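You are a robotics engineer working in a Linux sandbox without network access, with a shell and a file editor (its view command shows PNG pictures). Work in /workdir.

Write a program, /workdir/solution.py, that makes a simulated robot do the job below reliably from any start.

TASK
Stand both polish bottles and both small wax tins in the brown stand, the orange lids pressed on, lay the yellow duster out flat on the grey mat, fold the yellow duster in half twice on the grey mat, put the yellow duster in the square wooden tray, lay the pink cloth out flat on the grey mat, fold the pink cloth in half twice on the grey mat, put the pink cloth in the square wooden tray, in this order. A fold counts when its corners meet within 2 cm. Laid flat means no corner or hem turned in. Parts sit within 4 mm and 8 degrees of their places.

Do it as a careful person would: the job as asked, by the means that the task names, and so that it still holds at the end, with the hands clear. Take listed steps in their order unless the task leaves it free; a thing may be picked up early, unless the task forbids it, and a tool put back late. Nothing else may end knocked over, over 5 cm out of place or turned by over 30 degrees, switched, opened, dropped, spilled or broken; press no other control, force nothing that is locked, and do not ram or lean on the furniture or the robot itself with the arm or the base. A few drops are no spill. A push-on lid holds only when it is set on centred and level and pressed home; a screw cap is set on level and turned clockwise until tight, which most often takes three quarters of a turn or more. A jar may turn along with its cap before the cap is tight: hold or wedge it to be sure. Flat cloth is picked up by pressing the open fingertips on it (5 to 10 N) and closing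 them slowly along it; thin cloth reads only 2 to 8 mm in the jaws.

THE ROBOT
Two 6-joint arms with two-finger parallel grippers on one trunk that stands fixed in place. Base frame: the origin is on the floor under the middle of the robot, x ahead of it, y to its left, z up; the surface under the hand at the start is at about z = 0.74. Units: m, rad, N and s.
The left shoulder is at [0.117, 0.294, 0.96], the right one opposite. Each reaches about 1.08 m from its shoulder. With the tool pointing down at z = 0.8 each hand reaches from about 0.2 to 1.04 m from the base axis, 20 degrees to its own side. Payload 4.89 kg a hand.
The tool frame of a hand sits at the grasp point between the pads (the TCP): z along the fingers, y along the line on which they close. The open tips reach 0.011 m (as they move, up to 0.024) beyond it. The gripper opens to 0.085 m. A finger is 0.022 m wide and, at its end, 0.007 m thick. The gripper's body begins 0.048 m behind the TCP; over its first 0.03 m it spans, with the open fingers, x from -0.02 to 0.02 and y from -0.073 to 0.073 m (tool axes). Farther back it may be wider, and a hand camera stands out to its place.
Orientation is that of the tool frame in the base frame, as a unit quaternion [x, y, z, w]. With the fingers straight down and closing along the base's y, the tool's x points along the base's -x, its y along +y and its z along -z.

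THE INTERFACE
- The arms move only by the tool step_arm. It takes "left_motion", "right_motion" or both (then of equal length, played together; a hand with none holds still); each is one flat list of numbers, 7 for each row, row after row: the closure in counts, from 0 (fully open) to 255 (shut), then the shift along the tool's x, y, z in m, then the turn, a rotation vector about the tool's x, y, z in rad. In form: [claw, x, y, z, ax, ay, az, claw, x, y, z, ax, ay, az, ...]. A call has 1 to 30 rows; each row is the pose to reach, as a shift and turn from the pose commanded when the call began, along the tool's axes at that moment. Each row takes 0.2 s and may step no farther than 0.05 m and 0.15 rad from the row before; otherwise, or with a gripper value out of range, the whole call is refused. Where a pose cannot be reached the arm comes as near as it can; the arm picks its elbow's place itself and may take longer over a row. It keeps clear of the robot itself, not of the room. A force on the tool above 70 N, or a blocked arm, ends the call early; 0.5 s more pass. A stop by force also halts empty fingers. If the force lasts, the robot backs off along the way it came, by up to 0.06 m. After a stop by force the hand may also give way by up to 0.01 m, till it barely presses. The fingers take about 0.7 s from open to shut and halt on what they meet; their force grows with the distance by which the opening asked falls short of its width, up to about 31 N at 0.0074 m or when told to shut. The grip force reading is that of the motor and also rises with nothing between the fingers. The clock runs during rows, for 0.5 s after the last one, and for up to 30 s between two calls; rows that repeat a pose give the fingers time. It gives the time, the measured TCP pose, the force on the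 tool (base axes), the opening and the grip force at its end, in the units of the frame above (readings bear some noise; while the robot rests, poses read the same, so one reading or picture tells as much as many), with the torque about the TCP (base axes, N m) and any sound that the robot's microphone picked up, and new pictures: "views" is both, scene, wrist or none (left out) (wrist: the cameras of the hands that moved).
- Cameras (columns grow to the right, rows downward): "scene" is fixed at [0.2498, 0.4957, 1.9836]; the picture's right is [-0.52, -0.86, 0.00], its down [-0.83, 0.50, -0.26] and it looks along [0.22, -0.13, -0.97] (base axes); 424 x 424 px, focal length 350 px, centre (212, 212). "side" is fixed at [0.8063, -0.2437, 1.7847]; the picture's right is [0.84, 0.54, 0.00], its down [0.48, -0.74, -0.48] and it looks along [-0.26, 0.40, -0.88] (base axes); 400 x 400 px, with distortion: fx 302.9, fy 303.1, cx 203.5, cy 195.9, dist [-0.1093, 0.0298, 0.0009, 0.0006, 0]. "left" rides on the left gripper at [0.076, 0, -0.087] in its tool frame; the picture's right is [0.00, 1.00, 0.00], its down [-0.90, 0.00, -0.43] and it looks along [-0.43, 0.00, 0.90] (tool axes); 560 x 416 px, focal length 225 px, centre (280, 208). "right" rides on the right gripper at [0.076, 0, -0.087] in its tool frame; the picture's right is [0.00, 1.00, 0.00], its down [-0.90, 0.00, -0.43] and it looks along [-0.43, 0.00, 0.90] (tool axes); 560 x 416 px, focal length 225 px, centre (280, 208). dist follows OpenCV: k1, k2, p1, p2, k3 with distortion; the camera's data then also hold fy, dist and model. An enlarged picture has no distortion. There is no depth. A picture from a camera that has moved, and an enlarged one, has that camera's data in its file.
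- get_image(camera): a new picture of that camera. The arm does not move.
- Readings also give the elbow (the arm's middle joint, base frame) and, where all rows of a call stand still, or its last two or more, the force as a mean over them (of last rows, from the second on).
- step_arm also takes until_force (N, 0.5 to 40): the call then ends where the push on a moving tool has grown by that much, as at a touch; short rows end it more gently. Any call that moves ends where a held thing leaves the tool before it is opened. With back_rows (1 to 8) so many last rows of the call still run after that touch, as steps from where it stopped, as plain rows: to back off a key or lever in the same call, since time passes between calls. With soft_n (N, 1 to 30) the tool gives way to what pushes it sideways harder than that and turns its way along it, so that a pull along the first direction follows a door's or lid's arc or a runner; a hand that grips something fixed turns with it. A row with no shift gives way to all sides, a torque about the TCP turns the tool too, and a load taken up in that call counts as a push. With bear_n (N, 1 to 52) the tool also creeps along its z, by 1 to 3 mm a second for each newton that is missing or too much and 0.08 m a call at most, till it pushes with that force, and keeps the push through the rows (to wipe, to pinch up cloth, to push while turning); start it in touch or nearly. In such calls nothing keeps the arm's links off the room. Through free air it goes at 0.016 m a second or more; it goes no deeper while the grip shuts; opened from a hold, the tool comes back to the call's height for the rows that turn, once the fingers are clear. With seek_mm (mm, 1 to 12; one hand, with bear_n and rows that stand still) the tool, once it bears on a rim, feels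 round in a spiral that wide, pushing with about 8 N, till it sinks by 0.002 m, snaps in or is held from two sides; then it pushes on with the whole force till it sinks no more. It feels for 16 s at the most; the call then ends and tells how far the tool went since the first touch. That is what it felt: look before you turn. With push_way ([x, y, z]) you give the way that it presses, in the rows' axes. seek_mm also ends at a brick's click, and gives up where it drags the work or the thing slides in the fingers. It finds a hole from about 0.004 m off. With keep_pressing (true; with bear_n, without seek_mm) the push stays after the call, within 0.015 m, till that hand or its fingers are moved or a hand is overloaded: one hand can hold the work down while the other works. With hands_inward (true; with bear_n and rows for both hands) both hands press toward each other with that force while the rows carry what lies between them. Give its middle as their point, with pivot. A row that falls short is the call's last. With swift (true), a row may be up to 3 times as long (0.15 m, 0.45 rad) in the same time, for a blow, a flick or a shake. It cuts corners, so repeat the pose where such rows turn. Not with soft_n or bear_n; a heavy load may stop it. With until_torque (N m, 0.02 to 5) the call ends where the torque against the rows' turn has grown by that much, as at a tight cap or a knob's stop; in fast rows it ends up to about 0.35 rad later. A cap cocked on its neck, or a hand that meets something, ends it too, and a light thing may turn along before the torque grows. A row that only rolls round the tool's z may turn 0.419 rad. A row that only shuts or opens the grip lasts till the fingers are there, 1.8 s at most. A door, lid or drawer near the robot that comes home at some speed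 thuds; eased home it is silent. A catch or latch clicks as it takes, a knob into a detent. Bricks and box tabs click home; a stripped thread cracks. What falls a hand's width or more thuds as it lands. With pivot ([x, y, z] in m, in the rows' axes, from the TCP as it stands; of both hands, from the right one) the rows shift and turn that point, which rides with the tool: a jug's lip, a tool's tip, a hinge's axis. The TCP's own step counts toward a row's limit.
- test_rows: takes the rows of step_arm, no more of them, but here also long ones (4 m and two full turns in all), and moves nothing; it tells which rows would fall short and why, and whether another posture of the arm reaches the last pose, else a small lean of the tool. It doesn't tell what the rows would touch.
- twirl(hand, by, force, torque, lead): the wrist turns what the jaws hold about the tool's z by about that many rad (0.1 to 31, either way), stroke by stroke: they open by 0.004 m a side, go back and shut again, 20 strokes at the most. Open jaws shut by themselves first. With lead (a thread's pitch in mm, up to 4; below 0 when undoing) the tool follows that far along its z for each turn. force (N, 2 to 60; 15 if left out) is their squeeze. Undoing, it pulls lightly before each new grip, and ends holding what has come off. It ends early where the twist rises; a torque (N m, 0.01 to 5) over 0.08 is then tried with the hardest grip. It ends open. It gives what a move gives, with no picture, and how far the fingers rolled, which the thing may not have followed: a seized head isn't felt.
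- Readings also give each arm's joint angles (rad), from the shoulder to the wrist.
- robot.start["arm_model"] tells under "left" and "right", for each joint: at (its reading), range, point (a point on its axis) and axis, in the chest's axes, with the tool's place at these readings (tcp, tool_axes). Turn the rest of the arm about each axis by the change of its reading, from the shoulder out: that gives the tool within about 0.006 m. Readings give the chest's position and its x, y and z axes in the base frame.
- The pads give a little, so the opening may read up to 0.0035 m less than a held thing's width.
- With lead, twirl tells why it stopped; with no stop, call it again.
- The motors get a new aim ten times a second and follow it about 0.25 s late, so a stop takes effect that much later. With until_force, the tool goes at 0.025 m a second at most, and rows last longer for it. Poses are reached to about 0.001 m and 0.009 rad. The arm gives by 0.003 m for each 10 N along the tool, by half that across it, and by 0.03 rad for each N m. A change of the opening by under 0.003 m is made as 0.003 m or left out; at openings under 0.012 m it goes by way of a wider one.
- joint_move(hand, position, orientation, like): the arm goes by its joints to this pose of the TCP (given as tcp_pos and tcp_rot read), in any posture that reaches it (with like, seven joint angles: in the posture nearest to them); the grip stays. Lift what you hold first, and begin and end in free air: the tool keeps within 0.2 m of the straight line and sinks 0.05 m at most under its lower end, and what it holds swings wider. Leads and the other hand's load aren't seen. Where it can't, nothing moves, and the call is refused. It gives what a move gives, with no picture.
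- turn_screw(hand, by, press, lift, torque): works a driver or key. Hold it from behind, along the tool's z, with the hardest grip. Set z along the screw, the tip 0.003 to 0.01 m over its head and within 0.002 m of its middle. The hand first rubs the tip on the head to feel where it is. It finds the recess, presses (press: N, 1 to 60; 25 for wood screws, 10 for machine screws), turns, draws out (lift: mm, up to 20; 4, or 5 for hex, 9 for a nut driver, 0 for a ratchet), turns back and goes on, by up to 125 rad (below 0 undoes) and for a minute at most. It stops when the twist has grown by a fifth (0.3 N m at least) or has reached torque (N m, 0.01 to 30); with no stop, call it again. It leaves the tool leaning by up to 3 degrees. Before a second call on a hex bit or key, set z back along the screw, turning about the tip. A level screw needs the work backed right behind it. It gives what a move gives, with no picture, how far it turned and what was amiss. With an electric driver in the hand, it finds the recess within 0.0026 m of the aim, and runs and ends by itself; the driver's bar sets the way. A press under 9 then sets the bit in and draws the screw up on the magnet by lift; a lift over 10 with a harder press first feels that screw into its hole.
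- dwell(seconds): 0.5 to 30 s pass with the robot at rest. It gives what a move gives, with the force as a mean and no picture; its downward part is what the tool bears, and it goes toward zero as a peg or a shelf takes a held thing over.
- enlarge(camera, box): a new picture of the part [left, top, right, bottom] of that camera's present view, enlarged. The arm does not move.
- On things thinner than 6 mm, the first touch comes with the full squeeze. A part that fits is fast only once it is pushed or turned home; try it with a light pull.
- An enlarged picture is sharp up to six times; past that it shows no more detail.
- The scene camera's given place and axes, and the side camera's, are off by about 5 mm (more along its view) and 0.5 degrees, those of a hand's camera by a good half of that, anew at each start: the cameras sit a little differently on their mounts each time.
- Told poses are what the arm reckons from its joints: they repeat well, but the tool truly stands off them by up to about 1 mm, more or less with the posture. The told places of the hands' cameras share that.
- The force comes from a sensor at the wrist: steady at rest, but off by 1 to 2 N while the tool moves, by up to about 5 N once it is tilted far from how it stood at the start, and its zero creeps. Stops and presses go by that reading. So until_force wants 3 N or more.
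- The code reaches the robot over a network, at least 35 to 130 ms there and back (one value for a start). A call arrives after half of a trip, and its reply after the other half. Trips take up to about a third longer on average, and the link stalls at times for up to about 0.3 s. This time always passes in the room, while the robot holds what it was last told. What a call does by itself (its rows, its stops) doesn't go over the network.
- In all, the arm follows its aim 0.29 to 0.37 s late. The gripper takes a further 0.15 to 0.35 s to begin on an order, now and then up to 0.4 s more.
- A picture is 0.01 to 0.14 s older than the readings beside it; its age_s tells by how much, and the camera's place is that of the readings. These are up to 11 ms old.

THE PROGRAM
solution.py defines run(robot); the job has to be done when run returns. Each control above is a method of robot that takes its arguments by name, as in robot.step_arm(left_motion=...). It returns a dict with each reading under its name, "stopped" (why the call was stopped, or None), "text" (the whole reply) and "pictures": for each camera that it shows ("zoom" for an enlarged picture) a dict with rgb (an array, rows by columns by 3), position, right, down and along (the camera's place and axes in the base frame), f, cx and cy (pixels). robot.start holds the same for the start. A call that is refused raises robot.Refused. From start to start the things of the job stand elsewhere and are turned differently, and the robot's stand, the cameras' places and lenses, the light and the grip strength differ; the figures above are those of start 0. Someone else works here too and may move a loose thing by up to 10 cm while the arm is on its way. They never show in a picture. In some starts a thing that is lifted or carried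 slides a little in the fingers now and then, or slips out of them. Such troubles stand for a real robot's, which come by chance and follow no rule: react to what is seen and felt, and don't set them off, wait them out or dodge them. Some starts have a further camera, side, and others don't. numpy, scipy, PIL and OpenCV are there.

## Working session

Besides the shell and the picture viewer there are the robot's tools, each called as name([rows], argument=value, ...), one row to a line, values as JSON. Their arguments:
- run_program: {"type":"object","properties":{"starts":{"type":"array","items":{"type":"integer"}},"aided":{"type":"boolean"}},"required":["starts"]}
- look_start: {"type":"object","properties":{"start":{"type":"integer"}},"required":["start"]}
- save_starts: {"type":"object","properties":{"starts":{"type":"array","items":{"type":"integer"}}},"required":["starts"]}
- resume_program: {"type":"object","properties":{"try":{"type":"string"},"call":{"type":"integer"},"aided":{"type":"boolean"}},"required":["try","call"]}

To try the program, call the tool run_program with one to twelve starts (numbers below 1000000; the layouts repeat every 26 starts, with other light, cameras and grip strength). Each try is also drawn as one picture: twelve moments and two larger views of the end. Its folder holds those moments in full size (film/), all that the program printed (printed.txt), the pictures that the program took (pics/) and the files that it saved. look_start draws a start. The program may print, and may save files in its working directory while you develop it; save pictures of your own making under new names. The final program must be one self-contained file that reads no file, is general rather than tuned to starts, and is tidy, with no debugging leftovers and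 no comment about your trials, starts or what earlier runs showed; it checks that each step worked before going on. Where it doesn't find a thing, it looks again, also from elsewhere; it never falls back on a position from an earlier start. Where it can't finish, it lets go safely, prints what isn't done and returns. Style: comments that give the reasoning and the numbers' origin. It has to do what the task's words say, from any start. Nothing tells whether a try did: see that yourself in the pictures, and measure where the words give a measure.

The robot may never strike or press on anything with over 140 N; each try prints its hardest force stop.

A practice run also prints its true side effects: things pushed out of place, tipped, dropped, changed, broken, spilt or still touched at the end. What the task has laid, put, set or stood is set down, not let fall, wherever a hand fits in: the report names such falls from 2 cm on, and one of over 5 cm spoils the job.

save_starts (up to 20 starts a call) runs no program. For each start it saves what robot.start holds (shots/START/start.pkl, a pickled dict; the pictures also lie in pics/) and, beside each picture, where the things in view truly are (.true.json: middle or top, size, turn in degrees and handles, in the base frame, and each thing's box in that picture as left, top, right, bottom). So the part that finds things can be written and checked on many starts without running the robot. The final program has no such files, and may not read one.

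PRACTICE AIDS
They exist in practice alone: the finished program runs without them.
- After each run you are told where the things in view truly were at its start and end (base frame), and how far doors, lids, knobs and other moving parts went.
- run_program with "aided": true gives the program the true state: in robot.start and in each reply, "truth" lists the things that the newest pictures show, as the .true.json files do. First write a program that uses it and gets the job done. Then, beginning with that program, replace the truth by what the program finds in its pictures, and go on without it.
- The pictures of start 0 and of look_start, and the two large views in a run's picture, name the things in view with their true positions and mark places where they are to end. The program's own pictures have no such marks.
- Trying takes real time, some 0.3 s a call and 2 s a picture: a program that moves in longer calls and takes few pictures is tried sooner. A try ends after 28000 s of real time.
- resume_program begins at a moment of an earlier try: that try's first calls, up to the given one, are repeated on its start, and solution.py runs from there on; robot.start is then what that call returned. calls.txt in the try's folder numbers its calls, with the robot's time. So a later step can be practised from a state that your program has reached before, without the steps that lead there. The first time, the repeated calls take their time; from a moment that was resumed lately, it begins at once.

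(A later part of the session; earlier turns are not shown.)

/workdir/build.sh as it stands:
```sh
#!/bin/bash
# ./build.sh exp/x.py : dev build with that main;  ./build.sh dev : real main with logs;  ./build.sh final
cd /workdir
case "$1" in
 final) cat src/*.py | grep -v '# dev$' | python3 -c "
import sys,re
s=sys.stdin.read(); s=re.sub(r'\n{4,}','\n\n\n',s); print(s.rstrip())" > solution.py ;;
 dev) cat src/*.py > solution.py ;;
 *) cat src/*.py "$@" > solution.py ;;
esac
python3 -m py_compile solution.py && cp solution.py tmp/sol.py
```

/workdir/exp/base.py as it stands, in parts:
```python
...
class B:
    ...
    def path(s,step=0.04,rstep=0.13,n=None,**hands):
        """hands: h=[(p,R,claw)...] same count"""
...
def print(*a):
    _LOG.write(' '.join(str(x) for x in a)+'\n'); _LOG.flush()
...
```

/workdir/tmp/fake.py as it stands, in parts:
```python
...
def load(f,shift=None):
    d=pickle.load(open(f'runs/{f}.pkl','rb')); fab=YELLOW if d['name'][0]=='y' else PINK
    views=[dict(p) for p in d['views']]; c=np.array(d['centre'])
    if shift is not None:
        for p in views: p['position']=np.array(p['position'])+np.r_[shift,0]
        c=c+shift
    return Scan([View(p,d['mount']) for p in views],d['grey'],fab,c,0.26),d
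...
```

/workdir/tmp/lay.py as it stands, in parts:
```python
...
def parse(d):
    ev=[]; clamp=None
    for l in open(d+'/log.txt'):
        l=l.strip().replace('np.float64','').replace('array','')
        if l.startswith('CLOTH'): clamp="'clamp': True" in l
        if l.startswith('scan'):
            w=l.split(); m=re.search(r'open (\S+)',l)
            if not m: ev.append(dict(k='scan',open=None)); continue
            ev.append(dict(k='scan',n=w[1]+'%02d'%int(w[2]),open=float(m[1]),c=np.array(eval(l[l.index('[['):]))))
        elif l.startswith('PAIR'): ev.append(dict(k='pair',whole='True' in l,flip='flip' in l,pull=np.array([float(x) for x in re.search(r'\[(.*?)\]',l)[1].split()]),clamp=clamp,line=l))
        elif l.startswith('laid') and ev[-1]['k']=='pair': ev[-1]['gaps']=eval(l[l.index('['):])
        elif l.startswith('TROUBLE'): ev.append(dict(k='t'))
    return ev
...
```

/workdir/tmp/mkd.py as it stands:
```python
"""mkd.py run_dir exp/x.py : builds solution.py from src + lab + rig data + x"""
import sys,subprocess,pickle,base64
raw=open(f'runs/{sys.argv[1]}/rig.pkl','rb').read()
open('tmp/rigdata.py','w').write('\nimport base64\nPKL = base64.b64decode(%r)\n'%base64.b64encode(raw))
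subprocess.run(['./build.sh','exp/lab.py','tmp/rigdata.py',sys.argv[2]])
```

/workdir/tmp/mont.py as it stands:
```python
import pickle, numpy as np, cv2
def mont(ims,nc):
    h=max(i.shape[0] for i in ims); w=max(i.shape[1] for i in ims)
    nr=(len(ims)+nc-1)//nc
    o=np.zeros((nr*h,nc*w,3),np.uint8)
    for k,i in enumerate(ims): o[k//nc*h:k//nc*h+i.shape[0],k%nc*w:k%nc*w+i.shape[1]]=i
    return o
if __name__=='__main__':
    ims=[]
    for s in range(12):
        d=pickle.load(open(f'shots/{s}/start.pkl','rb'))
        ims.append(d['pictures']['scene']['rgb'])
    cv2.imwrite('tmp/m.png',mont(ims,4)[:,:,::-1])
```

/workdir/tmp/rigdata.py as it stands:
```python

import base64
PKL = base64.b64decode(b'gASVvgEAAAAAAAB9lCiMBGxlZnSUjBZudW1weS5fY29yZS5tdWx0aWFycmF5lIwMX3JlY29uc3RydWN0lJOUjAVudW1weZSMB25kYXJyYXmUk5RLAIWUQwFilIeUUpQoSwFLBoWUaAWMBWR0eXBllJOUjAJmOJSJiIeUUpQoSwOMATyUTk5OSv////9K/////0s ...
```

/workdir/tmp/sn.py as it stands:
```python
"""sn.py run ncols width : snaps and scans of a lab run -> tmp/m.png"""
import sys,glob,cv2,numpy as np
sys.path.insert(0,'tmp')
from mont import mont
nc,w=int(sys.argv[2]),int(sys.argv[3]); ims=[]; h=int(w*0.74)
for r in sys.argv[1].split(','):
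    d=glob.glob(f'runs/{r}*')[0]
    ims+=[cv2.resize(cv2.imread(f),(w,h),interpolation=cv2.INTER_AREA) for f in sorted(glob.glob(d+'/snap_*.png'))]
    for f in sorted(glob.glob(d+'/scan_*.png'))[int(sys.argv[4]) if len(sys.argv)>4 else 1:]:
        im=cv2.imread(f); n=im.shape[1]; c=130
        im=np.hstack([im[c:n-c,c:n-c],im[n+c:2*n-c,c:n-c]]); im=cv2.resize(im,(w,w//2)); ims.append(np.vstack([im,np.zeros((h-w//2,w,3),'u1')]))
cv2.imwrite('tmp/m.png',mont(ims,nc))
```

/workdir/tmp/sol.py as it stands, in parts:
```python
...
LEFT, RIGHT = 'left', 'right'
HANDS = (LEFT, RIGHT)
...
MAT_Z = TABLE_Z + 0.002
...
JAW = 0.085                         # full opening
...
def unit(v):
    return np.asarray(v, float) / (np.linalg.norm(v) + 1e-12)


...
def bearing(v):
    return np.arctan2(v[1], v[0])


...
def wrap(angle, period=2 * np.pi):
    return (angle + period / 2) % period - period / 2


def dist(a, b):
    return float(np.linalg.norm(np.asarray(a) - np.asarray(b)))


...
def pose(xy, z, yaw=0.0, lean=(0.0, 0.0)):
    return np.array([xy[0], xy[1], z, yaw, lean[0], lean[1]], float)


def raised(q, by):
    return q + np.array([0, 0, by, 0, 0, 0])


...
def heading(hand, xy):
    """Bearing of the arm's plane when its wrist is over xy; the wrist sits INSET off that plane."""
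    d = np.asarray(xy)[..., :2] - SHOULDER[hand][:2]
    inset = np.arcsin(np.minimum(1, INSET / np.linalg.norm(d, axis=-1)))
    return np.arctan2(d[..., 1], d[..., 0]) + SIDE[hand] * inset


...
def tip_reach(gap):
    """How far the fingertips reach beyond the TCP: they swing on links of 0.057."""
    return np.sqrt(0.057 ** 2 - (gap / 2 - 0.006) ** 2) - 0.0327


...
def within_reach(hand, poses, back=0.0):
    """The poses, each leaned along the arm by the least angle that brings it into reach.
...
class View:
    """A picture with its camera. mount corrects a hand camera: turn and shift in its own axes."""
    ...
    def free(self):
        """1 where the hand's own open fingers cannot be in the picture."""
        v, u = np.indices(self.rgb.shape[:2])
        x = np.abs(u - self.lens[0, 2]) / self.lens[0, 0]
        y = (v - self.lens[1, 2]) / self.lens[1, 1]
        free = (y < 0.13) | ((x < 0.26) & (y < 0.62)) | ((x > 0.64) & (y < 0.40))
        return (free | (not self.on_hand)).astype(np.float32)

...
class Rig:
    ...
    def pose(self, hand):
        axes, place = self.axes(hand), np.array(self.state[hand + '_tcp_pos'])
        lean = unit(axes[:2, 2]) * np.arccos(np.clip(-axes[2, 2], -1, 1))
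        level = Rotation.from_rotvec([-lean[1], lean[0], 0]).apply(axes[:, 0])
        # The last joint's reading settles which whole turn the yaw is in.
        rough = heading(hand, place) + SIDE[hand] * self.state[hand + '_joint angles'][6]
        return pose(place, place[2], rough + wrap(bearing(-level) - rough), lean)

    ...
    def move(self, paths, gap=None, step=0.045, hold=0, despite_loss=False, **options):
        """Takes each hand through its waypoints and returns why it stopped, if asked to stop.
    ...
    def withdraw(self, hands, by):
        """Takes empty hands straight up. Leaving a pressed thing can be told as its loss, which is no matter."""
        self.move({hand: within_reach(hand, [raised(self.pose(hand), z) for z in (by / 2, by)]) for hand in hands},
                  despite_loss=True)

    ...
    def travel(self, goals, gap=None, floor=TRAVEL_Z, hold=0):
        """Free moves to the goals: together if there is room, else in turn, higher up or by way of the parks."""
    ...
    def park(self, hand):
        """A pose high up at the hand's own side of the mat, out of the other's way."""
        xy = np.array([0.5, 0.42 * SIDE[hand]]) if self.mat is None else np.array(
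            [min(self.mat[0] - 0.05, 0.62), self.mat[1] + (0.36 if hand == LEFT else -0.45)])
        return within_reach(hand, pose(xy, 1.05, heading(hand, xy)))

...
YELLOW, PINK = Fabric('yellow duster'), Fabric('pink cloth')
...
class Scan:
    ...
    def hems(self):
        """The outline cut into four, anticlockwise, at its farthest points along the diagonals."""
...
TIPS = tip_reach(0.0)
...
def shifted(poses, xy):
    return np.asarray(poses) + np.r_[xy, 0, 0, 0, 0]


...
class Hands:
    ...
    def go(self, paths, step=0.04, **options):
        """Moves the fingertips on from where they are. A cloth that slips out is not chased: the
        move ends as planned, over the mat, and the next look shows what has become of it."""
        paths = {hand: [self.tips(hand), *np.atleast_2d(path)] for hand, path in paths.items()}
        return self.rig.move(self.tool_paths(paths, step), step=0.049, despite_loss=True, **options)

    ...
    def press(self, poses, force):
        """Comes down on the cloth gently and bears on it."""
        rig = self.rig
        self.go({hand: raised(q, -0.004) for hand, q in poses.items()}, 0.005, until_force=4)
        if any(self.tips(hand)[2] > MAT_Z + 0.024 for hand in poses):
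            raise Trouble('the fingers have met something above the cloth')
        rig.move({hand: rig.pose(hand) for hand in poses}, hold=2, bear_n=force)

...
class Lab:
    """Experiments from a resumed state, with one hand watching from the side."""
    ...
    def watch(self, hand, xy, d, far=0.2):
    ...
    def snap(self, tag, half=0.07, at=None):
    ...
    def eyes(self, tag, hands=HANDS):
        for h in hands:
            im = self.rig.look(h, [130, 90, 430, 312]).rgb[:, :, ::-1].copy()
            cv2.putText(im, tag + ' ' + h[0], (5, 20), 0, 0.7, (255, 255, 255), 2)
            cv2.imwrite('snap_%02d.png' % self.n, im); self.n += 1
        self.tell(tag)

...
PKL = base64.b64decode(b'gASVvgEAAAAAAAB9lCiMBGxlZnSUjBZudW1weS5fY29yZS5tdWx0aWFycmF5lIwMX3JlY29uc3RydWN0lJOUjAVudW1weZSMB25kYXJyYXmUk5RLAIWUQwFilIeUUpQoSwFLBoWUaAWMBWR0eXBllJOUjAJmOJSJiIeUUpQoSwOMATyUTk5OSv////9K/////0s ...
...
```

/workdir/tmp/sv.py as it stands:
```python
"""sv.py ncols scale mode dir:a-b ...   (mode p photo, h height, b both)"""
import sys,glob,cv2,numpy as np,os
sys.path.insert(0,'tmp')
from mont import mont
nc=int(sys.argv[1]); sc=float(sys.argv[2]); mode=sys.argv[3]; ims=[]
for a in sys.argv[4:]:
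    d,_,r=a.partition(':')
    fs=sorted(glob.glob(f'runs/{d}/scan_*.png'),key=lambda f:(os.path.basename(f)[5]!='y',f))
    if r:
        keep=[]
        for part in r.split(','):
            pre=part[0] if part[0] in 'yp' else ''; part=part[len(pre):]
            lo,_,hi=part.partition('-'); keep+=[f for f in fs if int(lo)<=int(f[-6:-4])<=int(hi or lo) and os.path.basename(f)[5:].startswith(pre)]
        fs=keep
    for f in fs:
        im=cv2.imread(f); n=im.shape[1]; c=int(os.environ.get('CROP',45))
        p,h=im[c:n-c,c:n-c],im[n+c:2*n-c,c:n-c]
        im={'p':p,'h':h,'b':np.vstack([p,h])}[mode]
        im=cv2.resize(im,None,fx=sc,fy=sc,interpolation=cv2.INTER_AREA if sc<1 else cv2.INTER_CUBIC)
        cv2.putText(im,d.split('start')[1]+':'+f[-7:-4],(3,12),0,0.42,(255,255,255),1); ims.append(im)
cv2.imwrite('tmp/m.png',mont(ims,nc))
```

```bash
cd /workdir; cat runs/027_start29/log.txt | cut -c1-250 | sed 's/np.float64//g;s/array//g'; python3 tmp/sn.py 027 5 310
```

```text
scan y 1 586.5 17 area 0.0907 open 0.98 e1 293 e2 419 [0.49, 0.59, 0.59, 0.0, 0.03] [[0.682, 0.202, 0.756], [0.422, 0.231, 0.768], [0.407, 0.518, 0.752], [0.7, 0.509, 0.743]]
snap start 591.8 (0.0853, ([0.6154, 0.3647, 1.1299]), ([ 0.1, -0.1, -0.1])) [[0, 0, 14], [-260, 29, 26], [-275, 316, 10], [18, 307, 1]]
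snap pressed 599.0 (0.0136, ([0.439 , 0.2463, 0.7432]), ([-0.5 , -0.25,  5.26])) [[0, 0, 14], [-259, 28, 27], [-275, 316, 10], [18, 307, 1]]
snap open 602.7 (0.0704, ([0.4185, 0.2267, 0.7325]), ([0. , 0.1, 3. ])) [[0, 0, 14], [-265, 22, 27], [-276, 315, 11], [18, 308, 1]]
snap after 604.0 (0.0694, ([0.418 , 0.2267, 0.8021]), ([ 0. , -0.3, -0.5])) [[0, 0, 14], [-259, 28, 25], [-276, 315, 11], [18, 308, 1]]
snap pressed 610.5 (0.0129, ([0.439 , 0.2459, 0.7431]), ([-1.17,  0.15,  5.77])) [[0, 0, 14], [-259, 29, 25], [-276, 315, 11], [18, 308, 1]]
snap open 613.2 (0.05, ([0.4261, 0.2339, 0.738 ]), ([-0.4,  0.2,  4. ])) [[0, 0, 14], [-259, 28, 26], [-274, 315, 11], [20, 307, 1]]
snap level 615.1 (0.0496, ([0.4267, 0.2342, 0.7397]), ([-0.38,  1.58,  9.09])) [[0, 0, 14], [-260, 27, 26], [-274, 315, 11], [20, 308, 1]]
snap after 616.4 (0.049, ([0.4258, 0.2346, 0.8071]), ([-0.5, -0.9, -0.4])) [[0, 0, 14], [-258, 29, 25], [-274, 315, 11], [20, 308, 1]]
snap pressed 622.0 (0.0129, ([0.4389, 0.246 , 0.7439]), ([-1.05, -0.05,  6.16])) [[0, 0, 14], [-258, 30, 25], [-274, 315, 11], [20, 308, 1]]
snap open 624.7 (0.05, ([0.4263, 0.2337, 0.7373]), ([0.8, 0. , 3.6])) [[0, 0, 14], [-258, 30, 26], [-273, 316, 11], [21, 308, 1]]
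snap level 656.2 (0.0496, ([0.4267, 0.2343, 0.74  ]), ([ 1.2 , -0.21,  8.29])) [[0, 0, 14], [-257, 30, 26], [-271, 314, 11], [22, 307, 1]]
snap after 657.5 (0.0493, ([0.4265, 0.234 , 0.8074]), ([-0.2, -0.1, -0.7])) [[0, 0, 14], [-257, 30, 26], [-271, 314, 11], [22, 307, 1]]
snap 10 s later 668.2 (0.0493, ([0.4265, 0.2339, 0.8076]), ([-0.18, -0.19, -0.68])) [[0, 0, 14], [-257, 30, 26], [-271, 314, 11], [22, 307, 1]]
no watch there is no clear way for the hands
snap start 668.2 (0.0493, ([0.4265, 0.2339, 0.8076]), ([-0.18, -0.19, -0.68])) [[0, 0, 14], [-257, 30, 26], [-271, 314, 11], [22, 307, 1]]
snap pressed 676.5 (0.0133, ([0.6555, 0.2373, 0.7421]), ([ 0.19, -1.27,  5.55])) [[0, 0, 14], [-257, 30, 26], [-271, 314, 11], [22, 307, 1]]
snap open 679.9 (0.0507, ([0.6674, 0.2249, 0.7354]), ([-1.1,  0.2,  4.3])) [[0, 0, 14], [-257, 30, 26], [-271, 314, 11], [22, 307, 1]]
snap level 682.2 (0.0503, ([0.6677, 0.2248, 0.7381]), ([-1.34, -0.08,  8.37])) [[0, 0, 14], [-257, 30, 26], [-271, 314, 11], [22, 307, 1]]
snap after 683.5 (0.05, ([0.6668, 0.2249, 0.8053]), ([0. , 0.2, 0. ])) [[0, 0, 14], [-257, 30, 26], [-271, 314, 11], [22, 307, 1]]
scan y 2 708.9 254 area 0.0900 open 0.98 e1 293 e2 415 [0.25, 0.46, 0.32, 0.0, 0.03] [[0.606, 0.132, 0.756], [0.349, 0.162, 0.768], [0.335, 0.446, 0.753], [0.628, 0.439, 0.743]]
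```

View /workdir/tmp/m.png

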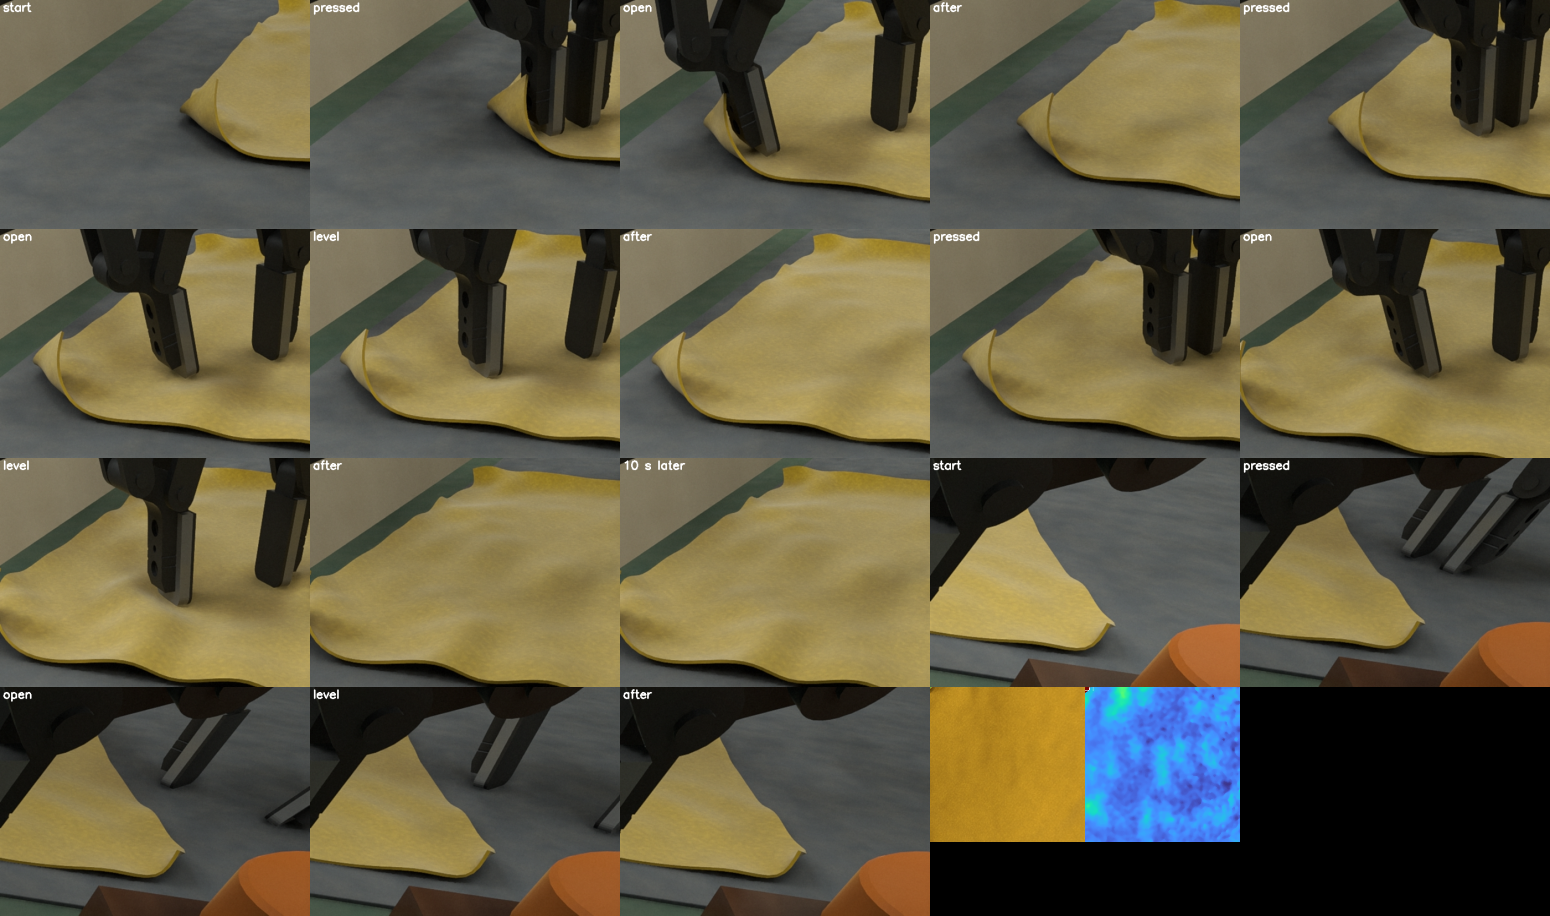

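```bash
cd /workdir; cat > exp/e2.py <<'EOF'


def run(robot):
    L = Lab(robot, PKL, YELLOW, (0.55, 0.365)); rig, hands, c = L.rig, L.hands, L.c
    scan = c.scan()
    def corner(scan, near):
        k = int(np.argmin([dist(h.ends[0], near) for h in scan.hems]))
        return scan.hems[k].ends[0], unit(scan.hems[k].along - scan.hems[k - 1].along)
    def yaw_for(hand, xy, inward):
        n = heading(hand, xy); return n + wrap(bearing(inward) - np.pi / 2 - n, np.pi)
    def iron(tip, inward, pin, wide, level, hold, tilt=0.08):
        yaw = yaw_for(LEFT, tip, inward)
        def at(gap, z=0, t=tilt): return pose(tip + (pin - gap / 2) * inward, MAT_Z + z, yaw, -t * inward)
        g0 = 0.013
        rig.travel({LEFT: within_reach(LEFT, at(g0, 0.06), TIPS)}, g0, floor=0.86)
        hands.go({LEFT: at(g0, 0.025)})
        hands.press({LEFT: at(g0)}, 5); L.snap('pressed')
        base = rig.pose(LEFT)
        def row(g): return np.r_[raised(shifted(base, -(g - g0) / 2 * inward), tip_reach(g) - tip_reach(g0) + np.sin(tilt) * (g - g0) / 2), g]
        rig.move({LEFT: [row(g) for g in np.arange(g0 + 0.004, wide + 0.001, 0.004)]}, bear_n=5, despite_loss=True); L.snap('open')
        if level:
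            q = rig.pose(LEFT); q2 = q.copy(); q2[4:] = 0.02 * inward; q2[:2] -= TIPS * (tilt + 0.02) * inward; q2[2] -= 0.0015
            rig.move({LEFT: q2}, hold=3, bear_n=8, despite_loss=True)
            for _ in range(hold): rig.move({LEFT: rig.pose(LEFT)}, hold=25, bear_n=8)
            L.snap('level')
        rig.withdraw([LEFT], 0.07); L.snap('after')
    tip, inward = corner(scan, (0.41, 0.22))
    L.watch(RIGHT, tip, unit(np.array([-0.3, 1.0])))
    iron(tip, inward, 0.06, 0.065, False, 0)
    rig.travel({h: rig.park(h) for h in HANDS}, JAW); scan = c.scan(); tip, inward = corner(scan, (0.41, 0.22))
    L.watch(RIGHT, tip, unit(np.array([-0.3, 1.0])))
    iron(tip, inward, 0.058, 0.049, True, 0)
    iron(tip, inward, 0.058, 0.049, True, 4)
    rig.travel({h: rig.park(h) for h in HANDS}, JAW); scan = c.scan()
    # two hands: left pins, right sweeps corner 0
    tip, inward = corner(scan, (0.69, 0.2))
    L.eye = None
    pin = pose(scan.middle + 0.04 * inward, MAT_Z, heading(LEFT, scan.middle))
    yaw = yaw_for(RIGHT, tip, inward)
    def at(run, z): return pose(tip + run * inward, MAT_Z + z, yaw)
    rig.travel({LEFT: within_reach(LEFT, raised(pin, 0.06), TIPS), RIGHT: within_reach(RIGHT, at(0.05, 0.06), TIPS)}, 0.0, floor=0.86)
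    hands.press({LEFT: pin}, 5)
    hands.press({RIGHT: at(0.05, 0)}, 3); L.eyes('down', [RIGHT])
    rig.move({RIGHT: shifted(rig.pose(RIGHT), -0.044 * inward)}, step=0.004, bear_n=3, despite_loss=True); L.eyes('swept', [RIGHT])
    rig.withdraw([RIGHT], 0.04); L.eyes('after', [RIGHT])
    rig.withdraw(HANDS, 0.05)
    rig.travel({h: rig.park(h) for h in HANDS}, JAW)
    c.scan()
EOF
python3 tmp/mkd.py 024_start29 exp/e2.py
```

```text
(no output)
```

resume_program(try="024_start29", call=313, aided=true)

```text
start 29: the program ran to its end; ended at 718 s after 84 calls; force stops 0; side effects: none; picture: runs/028_start29/film.png
truly, at the start (base frame, m): small wax tin middle [0.399, -0.076, 0.758], turned 14.0 degrees; polish bottle middle [0.44, -0.148, 0.783], turned -51.0 degrees; small wax tin middle [0.496, -0.044, 0.758], turned -74.0 degrees; polish bottle middle [0.378, 0.015, 0.783], turned -159.0 degrees; orange tin lid middle [0.344, -0.177, 0.747], turned -64.0 degrees; orange tin lid middle [0.494, 0.054, 0.747], turned -16.0 degrees; yellow duster middle [0.465, 0.808, 0.759], its own corners [[0.449, 0.692, 0.742], [0.496, 0.772, 0.741], [0.451, 0.917, 0.759], [0.423, 0.727, 0.76]], 19% lying open; grey mat top [0.605, 0.355, 0.742], turned -90.0 degrees; cloth tray top [0.776, -0.075, 0.747], turned -86.0 degrees; pink cloth middle [0.734, 0.73, 0.763], its own corners [[0.707, 0.823, 0.741], [0.712, 0.777, 0.741], [0.723, 0.674, 0.783], [0.68, 0.757, 0.741]], 24% lying open; brown polish stand middle [0.59, -0.056, 0.755], turned -90.0 degrees
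truly, at the end (base frame, m): small wax tin middle [0.592, 0.035, 0.772], turned 11.0 degrees; polish bottle middle [0.59, -0.156, 0.797], turned -49.0 degrees; small wax tin middle [0.592, -0.034, 0.772], turned -29.0 degrees; polish bottle middle [0.591, -0.097, 0.797], turned -160.0 degrees; orange tin lid middle [0.592, 0.035, 0.786], turned -62.0 degrees; orange tin lid middle [0.592, -0.034, 0.786], turned -24.0 degrees; yellow duster middle [0.567, 0.34, 0.744], its own corners [[0.701, 0.183, 0.757], [0.433, 0.2, 0.761], [0.423, 0.499, 0.75], [0.716, 0.478, 0.743]], 93% lying open; grey mat top [0.605, 0.355, 0.742], turned -90.0 degrees; cloth tray top [0.776, -0.075, 0.747], turned -86.0 degrees; pink cloth middle [0.734, 0.73, 0.763], its own corners [[0.707, 0.823, 0.741], [0.712, 0.777, 0.741], [0.723, 0.674, 0.783], [0.68, 0.757, 0.741]], 24% lying open; brown polish stand middle [0.591, -0.056, 0.755], turned -90.0 degrees; square wooden tray middle [0.776, -0.075, 0.757], turned -86.0 degrees; orange t-shirt middle [0.555, -0.394, 0.752], its own corners (two of the hem, then the upper outer ends) [[0.361, -0.391, 0.745], [0.357, -0.404, 0.765], [0.509, -0.476, 0.759], [0.504, -0.314, 0.759]], the middle of its top edge [0.665, -0.408, 0.759], 37% lying open
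```

```bash
cd /workdir; cat runs/028_start29/log.txt | cut -c1-250 | sed 's/np.float64//g;s/array//g'; python3 tmp/sn.py 028 5 310 9
```

```text
scan y 1 586.5 12 area 0.0909 open 0.98 e1 293 e2 419 [0.39, 0.45, 0.61, 0.0, 0.02] [[0.682, 0.202, 0.756], [0.422, 0.231, 0.768], [0.407, 0.518, 0.752], [0.7, 0.509, 0.743]]
snap pressed 598.7 (0.0133, ([0.4382, 0.2467, 0.7432]), ([-1.07, -0.28,  4.45])) [[0, 0, 14], [-257, 30, 26], [-275, 316, 10], [18, 307, 1]]
snap open 602.2 (0.066, ([0.4199, 0.2286, 0.7363]), ([0.6, 0.9, 4.5])) [[0, 0, 14], [-277, 16, 19], [-275, 316, 10], [18, 308, 1]]
snap after 603.5 (0.0656, ([0.4192, 0.2282, 0.8043]), ([-0.4, -0.3, -0.8])) [[0, 0, 14], [-276, 16, 20], [-275, 316, 10], [18, 308, 1]]
scan y 2 617.6 50 area 0.0913 open 0.98 e1 293 e2 419 [0.5, 0.65, 0.29, 0.5] [[0.682, 0.202, 0.756], [0.406, 0.218, 0.762], [0.407, 0.518, 0.752], [0.7, 0.51, 0.743]]
snap pressed 630.0 (0.0133, ([0.4378, 0.2445, 0.7431]), ([-0.78, -0.37,  4.57])) [[0, 0, 14], [-269, 20, 26], [-275, 316, 10], [18, 308, 1]]
snap open 632.7 (0.0496, ([0.4254, 0.232 , 0.7399]), ([0.6, 1.2, 4.2])) [[0, 0, 14], [-282, 12, 4], [-275, 316, 10], [18, 308, 1]]
snap level 634.4 (0.05, ([0.4241, 0.2316, 0.7397]), ([-0.43,  0.58,  7.33])) [[0, 0, 14], [-283, 12, 0], [-275, 316, 10], [18, 308, 1]]
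snap after 635.6 (0.0496, ([0.4239, 0.2319, 0.8067]), ([-0.4, -0.3, -0.1])) [[0, 0, 14], [-279, 15, 18], [-275, 316, 10], [18, 308, 1]]
snap pressed 641.6 (0.0133, ([0.438 , 0.2445, 0.7432]), ([-0.73,  0.45,  4.57])) [[0, 0, 14], [-271, 19, 26], [-275, 316, 10], [18, 308, 1]]
snap open 644.2 (0.049, ([0.4255, 0.2324, 0.7401]), ([ 1. , -0.1,  2.9])) [[0, 0, 14], [-282, 12, 4], [-275, 316, 10], [18, 308, 1]]
snap level 669.8 (0.0493, ([0.4243, 0.2315, 0.7401]), ([-0.46,  0.34,  7.96])) [[0, 0, 14], [-282, 11, 0], [-275, 316, 10], [18, 308, 1]]
snap after 671.1 (0.049, ([0.4236, 0.2316, 0.8069]), ([ 0.1, -0.5,  0.6])) [[0, 0, 14], [-278, 15, 18], [-275, 316, 10], [18, 308, 1]]
scan y 3 685.2 179 area 0.0911 open 0.98 e1 293 e2 419 [0.57, 0.67, 0.63, 0.58] [[0.682, 0.202, 0.756], [0.404, 0.217, 0.761], [0.407, 0.518, 0.752], [0.7, 0.51, 0.743]]
snap down 699.4 [0.0, 0.0] [[0, 0, 14], [-276, 16, 19], [-274, 316, 10], [19, 308, 1]]
snap swept 702.5 [0.0, 0.0] [[0, 0, 21], [-265, 22, 21], [-276, 313, 12], [17, 296, 1]]
snap after 703.8 [0.0, 0.0] [[0, 0, 15], [-267, 17, 19], [-277, 317, 8], [16, 295, 1]]
scan y 4 717.9 259 area 0.0858 open 0.93 e1 294 e2 421 [0.09, 0.65, 0.75, 0.53] [[0.701, 0.183, 0.757], [0.433, 0.2, 0.761], [0.423, 0.499, 0.75], [0.716, 0.478, 0.743]]
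```

View /workdir/tmp/m.png

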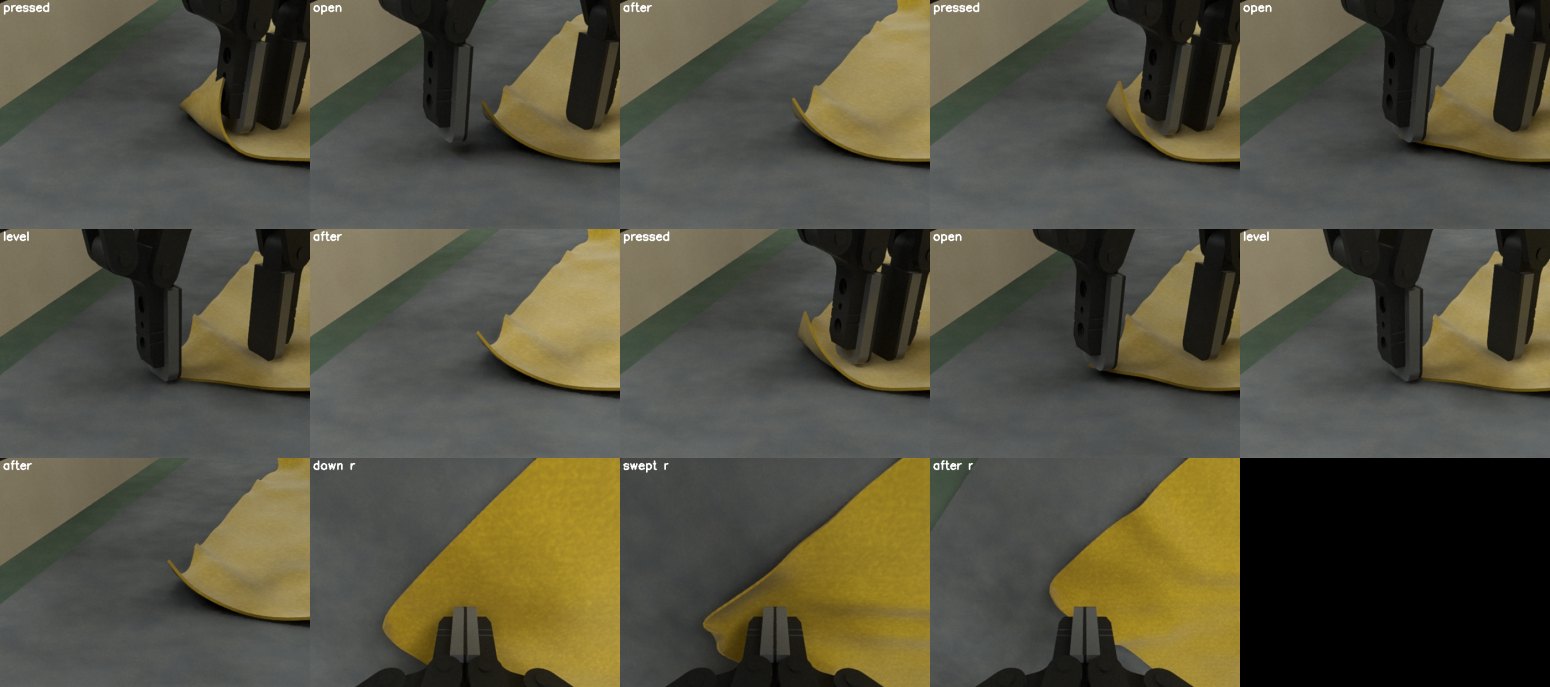

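```bash
cd /workdir
grep -h -A12 "^FOLD" runs/024_start{32,59}/log.txt | grep "^FOLD\|^scan\|laid\|lifted" | sed 's/np.float64//g;s/array//g' | cut -c1-230; CROP=70 python3 tmp/sv.py 7 0.58 b 024_start32:y6-10 024_start59:y5-7 | head -1;  CROP=70 python3 tmp/sv.py 7 0.58 b 024_start32:y6,y7,y9,y10 024_start59:y5-7
```

```text
FOLD1 0.004 0.05 [0. 1.] -0.01 [([ 0., -0.]), ([ 0., -0.])]
  lifted 510.2 [(0.0017, 44.6), (0.0023, 38.5)]
  laid 516.1 [0.0017, 0.0023]
FOLD1 0.0 0.09 [1. 0.] -0.15 [([-0.,  0.]), ([-0.,  0.])]
  lifted 631.9 [(0.0023, 23.9), (0.0023, 44.7)]
  laid 639.6 [0.0023, 0.0023]
FOLD1 0.004 0.09 [-0. -1.] 0.02 [([ 0., -0.]), ([ 0., -0.])]
  lifted 473.4 [(0.0023, 21.7), (0.0023, 15.2)]
  laid 481.3 [0.0023, 0.0023]
scan y 6 496.3 974 area 0.0454 open 0.51 e1 14 e2 316 [0.03, 0.64, 0.68, 0.08] [[0.735, 0.066, 0.743], [0.73, 0.075, 0.752], [0.419, 0.08, 0.747], [0.421, 0.073, 0.745]]
FOLD2 0.012 0.044 0.05 [1. 0.] 0.01 ['left'] [([-0., -0.])]
  lifted 510.8 [(0.003, 36.9)]
  laid 517.1 [0.003]
scan y 7 530.0 1062 area 0.0233 open 0.27 e1 20 e2 43 [0.0, 0.0, 0.05, 0.0, 0.0] [[0.488, -0.042, 0.743], [0.493, -0.024, 0.743], [0.467, -0.034, 0.76], [0.463, -0.053, 0.755]]
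  lifted 543.8 [(0.0084, 36.2)]
  laid 554.5 [0.0072]
```

View /workdir/tmp/m.png

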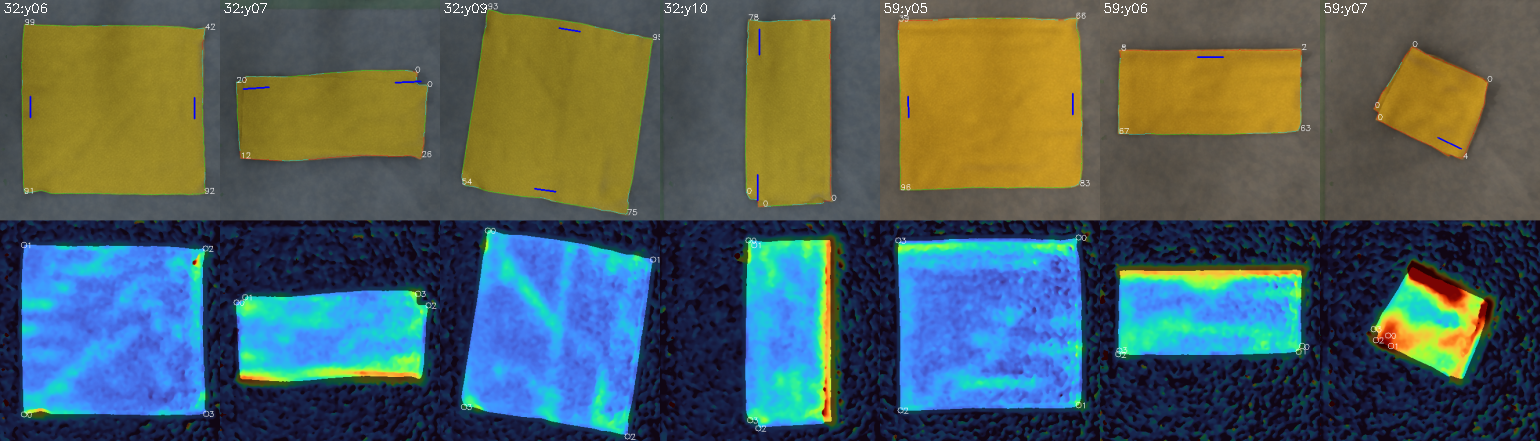

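```bash
cd /workdir; sed -n 175,200p src/30_rig.py; sed -n 1,95p src/20_camera.py; python3 - <<'EOF'
import sys,pickle; sys.path.insert(0,'tmp')
from sol import *
from mont import mont
ims=[]
for f in ('024_start44/scan_y07','024_start36/scan_y16'):
    d=pickle.load(open(f'runs/{f}.pkl','rb'))
    for p in d['views']:
        v=View(p,d['mount']); im=v.rgb[:,:,::-1].copy(); im[v.free()<0.5]//=3; print(im.shape,p['f'])
        ims.append(cv2.resize(im,(380,int(380*im.shape[0]/im.shape[1]))))
h=max(i.shape[0] for i in ims); ims=[np.vstack([i,np.zeros((h-i.shape[0],380,3),'u1')]) for i in ims]
cv2.imwrite('tmp/m.png',mont(ims,4))
print(d['truth'])
EOF
```

```text
        axes = self.axes(hand)
        camera = axes @ CAMERA_AXES.T
        local = np.array([[centre[0] + dx, centre[1] + dy, z] for dx in (-half, half) for dy in (-half, half)])
        local = (local - self.state[hand + '_tcp_pos'] - axes @ CAMERA_AT) @ camera
        if hand not in self.robot.start.setdefault('pictures', {}): self.robot.start['pictures'][hand] = self.look(hand).picture  # dev
        told = self.robot.start['pictures'][hand]
        pixels = told['f'] * local[:, :2] / np.maximum(local[:, 2:], 0.02) + [told['cx'], told['cy']]
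        size = np.array(told['rgb'].shape[1::-1])
        low = np.clip(pixels.min(axis=0), 0, size - 60)
        return self.look(hand, [*low, *np.clip(pixels.max(axis=0), low + 60, size)])

    def vantage(self, hand, centre, height, yaw=0.0, offset=(0, 0)):
        """The pose that puts the camera this high over centre, which it sees above the fingers.
        Near a wall the hand keeps off and looks on from the side."""
        q = pose(centre, MAT_Z + height - 0.087, yaw)
        for _ in range(4):
            axes = frames(q)[0]
            sight = axes @ CLEAR_SIGHT
            camera = np.r_[centre + np.asarray(offset), MAT_Z] + sight * height / sight[2]
            goal = np.r_[camera - axes @ CAMERA_AT, q[3:]]
            reached = within_reach(hand, goal)
            q = np.r_[goal[:4], (goal[4:] + reached[4:]) / 2]
        for _ in range(4):
            arm = Posture(hand, reached)
            room = (self.corner - arm.centres[0, :, :2] - arm.RADII[:, None]).min(axis=0)
            reached[:2] -= np.clip(0.02 - room, 0, 0.1)


# ---------------------------------------------------------------------------------------------
# Pictures
# ---------------------------------------------------------------------------------------------
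CAMERA_AT = np.array([0.076, 0, -0.087])                                # in the tool's axes
CAMERA_AXES = np.array([[0, 1, 0], [-0.903, 0, -0.43], [-0.43, 0, 0.903]])  # right, down, along
CLEAR_SIGHT = np.array([-0.14, 0, 0.99])    # meets the bench midway in the view above the fingers


class View:
    """A picture with its camera. mount corrects a hand camera: turn and shift in its own axes."""

    def __init__(self, picture, mount=None):
        self.picture = picture
        self.rgb = picture['rgb']
        self.on_hand = mount is not None
        self.axes = np.array([picture['right'], picture['down'], picture['along']], float)
        self.place = np.array(picture['position'], float)
        if self.on_hand:
            self.place = self.place + mount[3:] @ self.axes
            self.axes = Rotation.from_rotvec(mount[:3]).as_matrix() @ self.axes
        # The told centre counts from the picture's edge, array indices from a pixel's middle.
        self.lens = np.array([[picture['f'], 0, picture['cx'] - 0.5],
                              [0, picture.get('fy', picture['f']), picture['cy'] - 0.5], [0, 0, 1]])

    def pixel(self, points):
        h = (np.asarray(points) - self.place) @ (self.lens @ self.axes).T
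        return h[..., :2] / h[..., 2:]

    def ray(self, pixels):
        pixels = np.asarray(pixels, float)
        h = np.concatenate([pixels, np.ones(pixels.shape[:-1] + (1,))], axis=-1)
        return h @ np.linalg.inv(self.lens @ self.axes).T

    def ground(self, pixels, z):
        """Where the pixels' rays meet the level z (x and y only)."""
        d = self.ray(pixels)
        return self.place[:2] + d[..., :2] * (z - self.place[2]) / d[..., 2:]

    def free(self):
        """1 where the hand's own open fingers cannot be in the picture."""
        v, u = np.indices(self.rgb.shape[:2])
        x = np.abs(u - self.lens[0, 2]) / self.lens[0, 0]
        y = (v - self.lens[1, 2]) / self.lens[1, 1]
        free = (y < 0.13) | ((x < 0.26) & (y < 0.62)) | ((x > 0.64) & (y < 0.40))
        return (free | (not self.on_hand)).astype(np.float32)

    def chroma(self, grey=(100, 100, 100)):
        """log(R/G), log(B/G) and log(G), each against the given grey: free of cast and exposure."""
        log = np.log((cv2.GaussianBlur(self.rgb.astype(np.float32), (0, 0), 0.7) + 2)
                     / (np.asarray(grey, np.float32) + 2))
        return log[..., 0] - log[..., 1], log[..., 2] - log[..., 1], log[..., 1]

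    def grain(self, coarse=3.0):
        """Fine texture at even contrast, with shadows and shading taken out."""
        g = cv2.GaussianBlur(np.log(self.rgb.astype(np.float32).sum(axis=2) + 10), (0, 0), 0.7)
        g -= cv2.GaussianBlur(g, (0, 0), coarse)
        return g / np.sqrt(cv2.GaussianBlur(g * g, (0, 0), coarse) + 1e-5)


class Grid:
    """A map of part of the bench: columns run along x, rows along y."""

    def __init__(self, centre, half, cell):
        self.cell = cell
        self.origin = np.asarray(centre)[:2] - half
        self.size = tuple(int(n) for n in np.ceil(2 * np.broadcast_to(half, 2) / cell))

    def xy(self, cells):
        return self.origin + self.cell * np.asarray(cells, float)

    def cells(self, xy):
        return (np.asarray(xy) - self.origin) / self.cell

    def points(self):
        return self.xy(np.dstack(np.meshgrid(np.arange(self.size[0]), np.arange(self.size[1]))))

    def draw(self, view, image, z):
        """The view's image as it would lie on the level z, or on a map of heights."""
        if np.ndim(z):
            pixels = view.pixel(np.dstack([self.points(), z])).astype(np.float32)
            return cv2.remap(image, pixels, None, cv2.INTER_LINEAR)
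        plane = np.column_stack([[self.cell, 0, 0], [0, self.cell, 0], [*self.origin, z] - view.place])
        return cv2.warpPerspective(image, view.lens @ view.axes @ plane, self.size,
                                   flags=cv2.INTER_LINEAR | cv2.WARP_INVERSE_MAP)

    def read(self, image, xy):
        cells = np.clip(np.round(self.cells(xy)).astype(int), 0, np.array(self.size) - 1)
        return image[cells[..., 1], cells[..., 0]]


def peak_shift(before, top, after):
    """Where a parabola through three samples peaks, in steps from the middle one."""
    return np.clip(0.5 * (before - after) / np.minimum(before - 2 * top + after, -1e-9), -1, 1)
(416, 560, 3) 422.1
(416, 560, 3) 475.7
(416, 560, 3) 420.2
(416, 560, 3) 457.0
(416, 560, 3) 420.2
(416, 560, 3) 478.1
(416, 560, 3) 420.2
(416, 560, 3) 454.9
{'name': 'yellow duster', 'centre': [0.537, 0.406, 0.744], 'corners': [[0.379, 0.555, 0.745], [0.384, 0.268, 0.743], [0.694, 0.256, 0.743], [0.679, 0.554, 0.745]], 'top_z': 0.753, 'own_corners': [[0.694, 0.256, 0.743], [0.682, 0.541, 0.75], [0.379, 0.555, 0.745], [0.384, 0.268, 0.743]], 'lies_open': 1.0}
```

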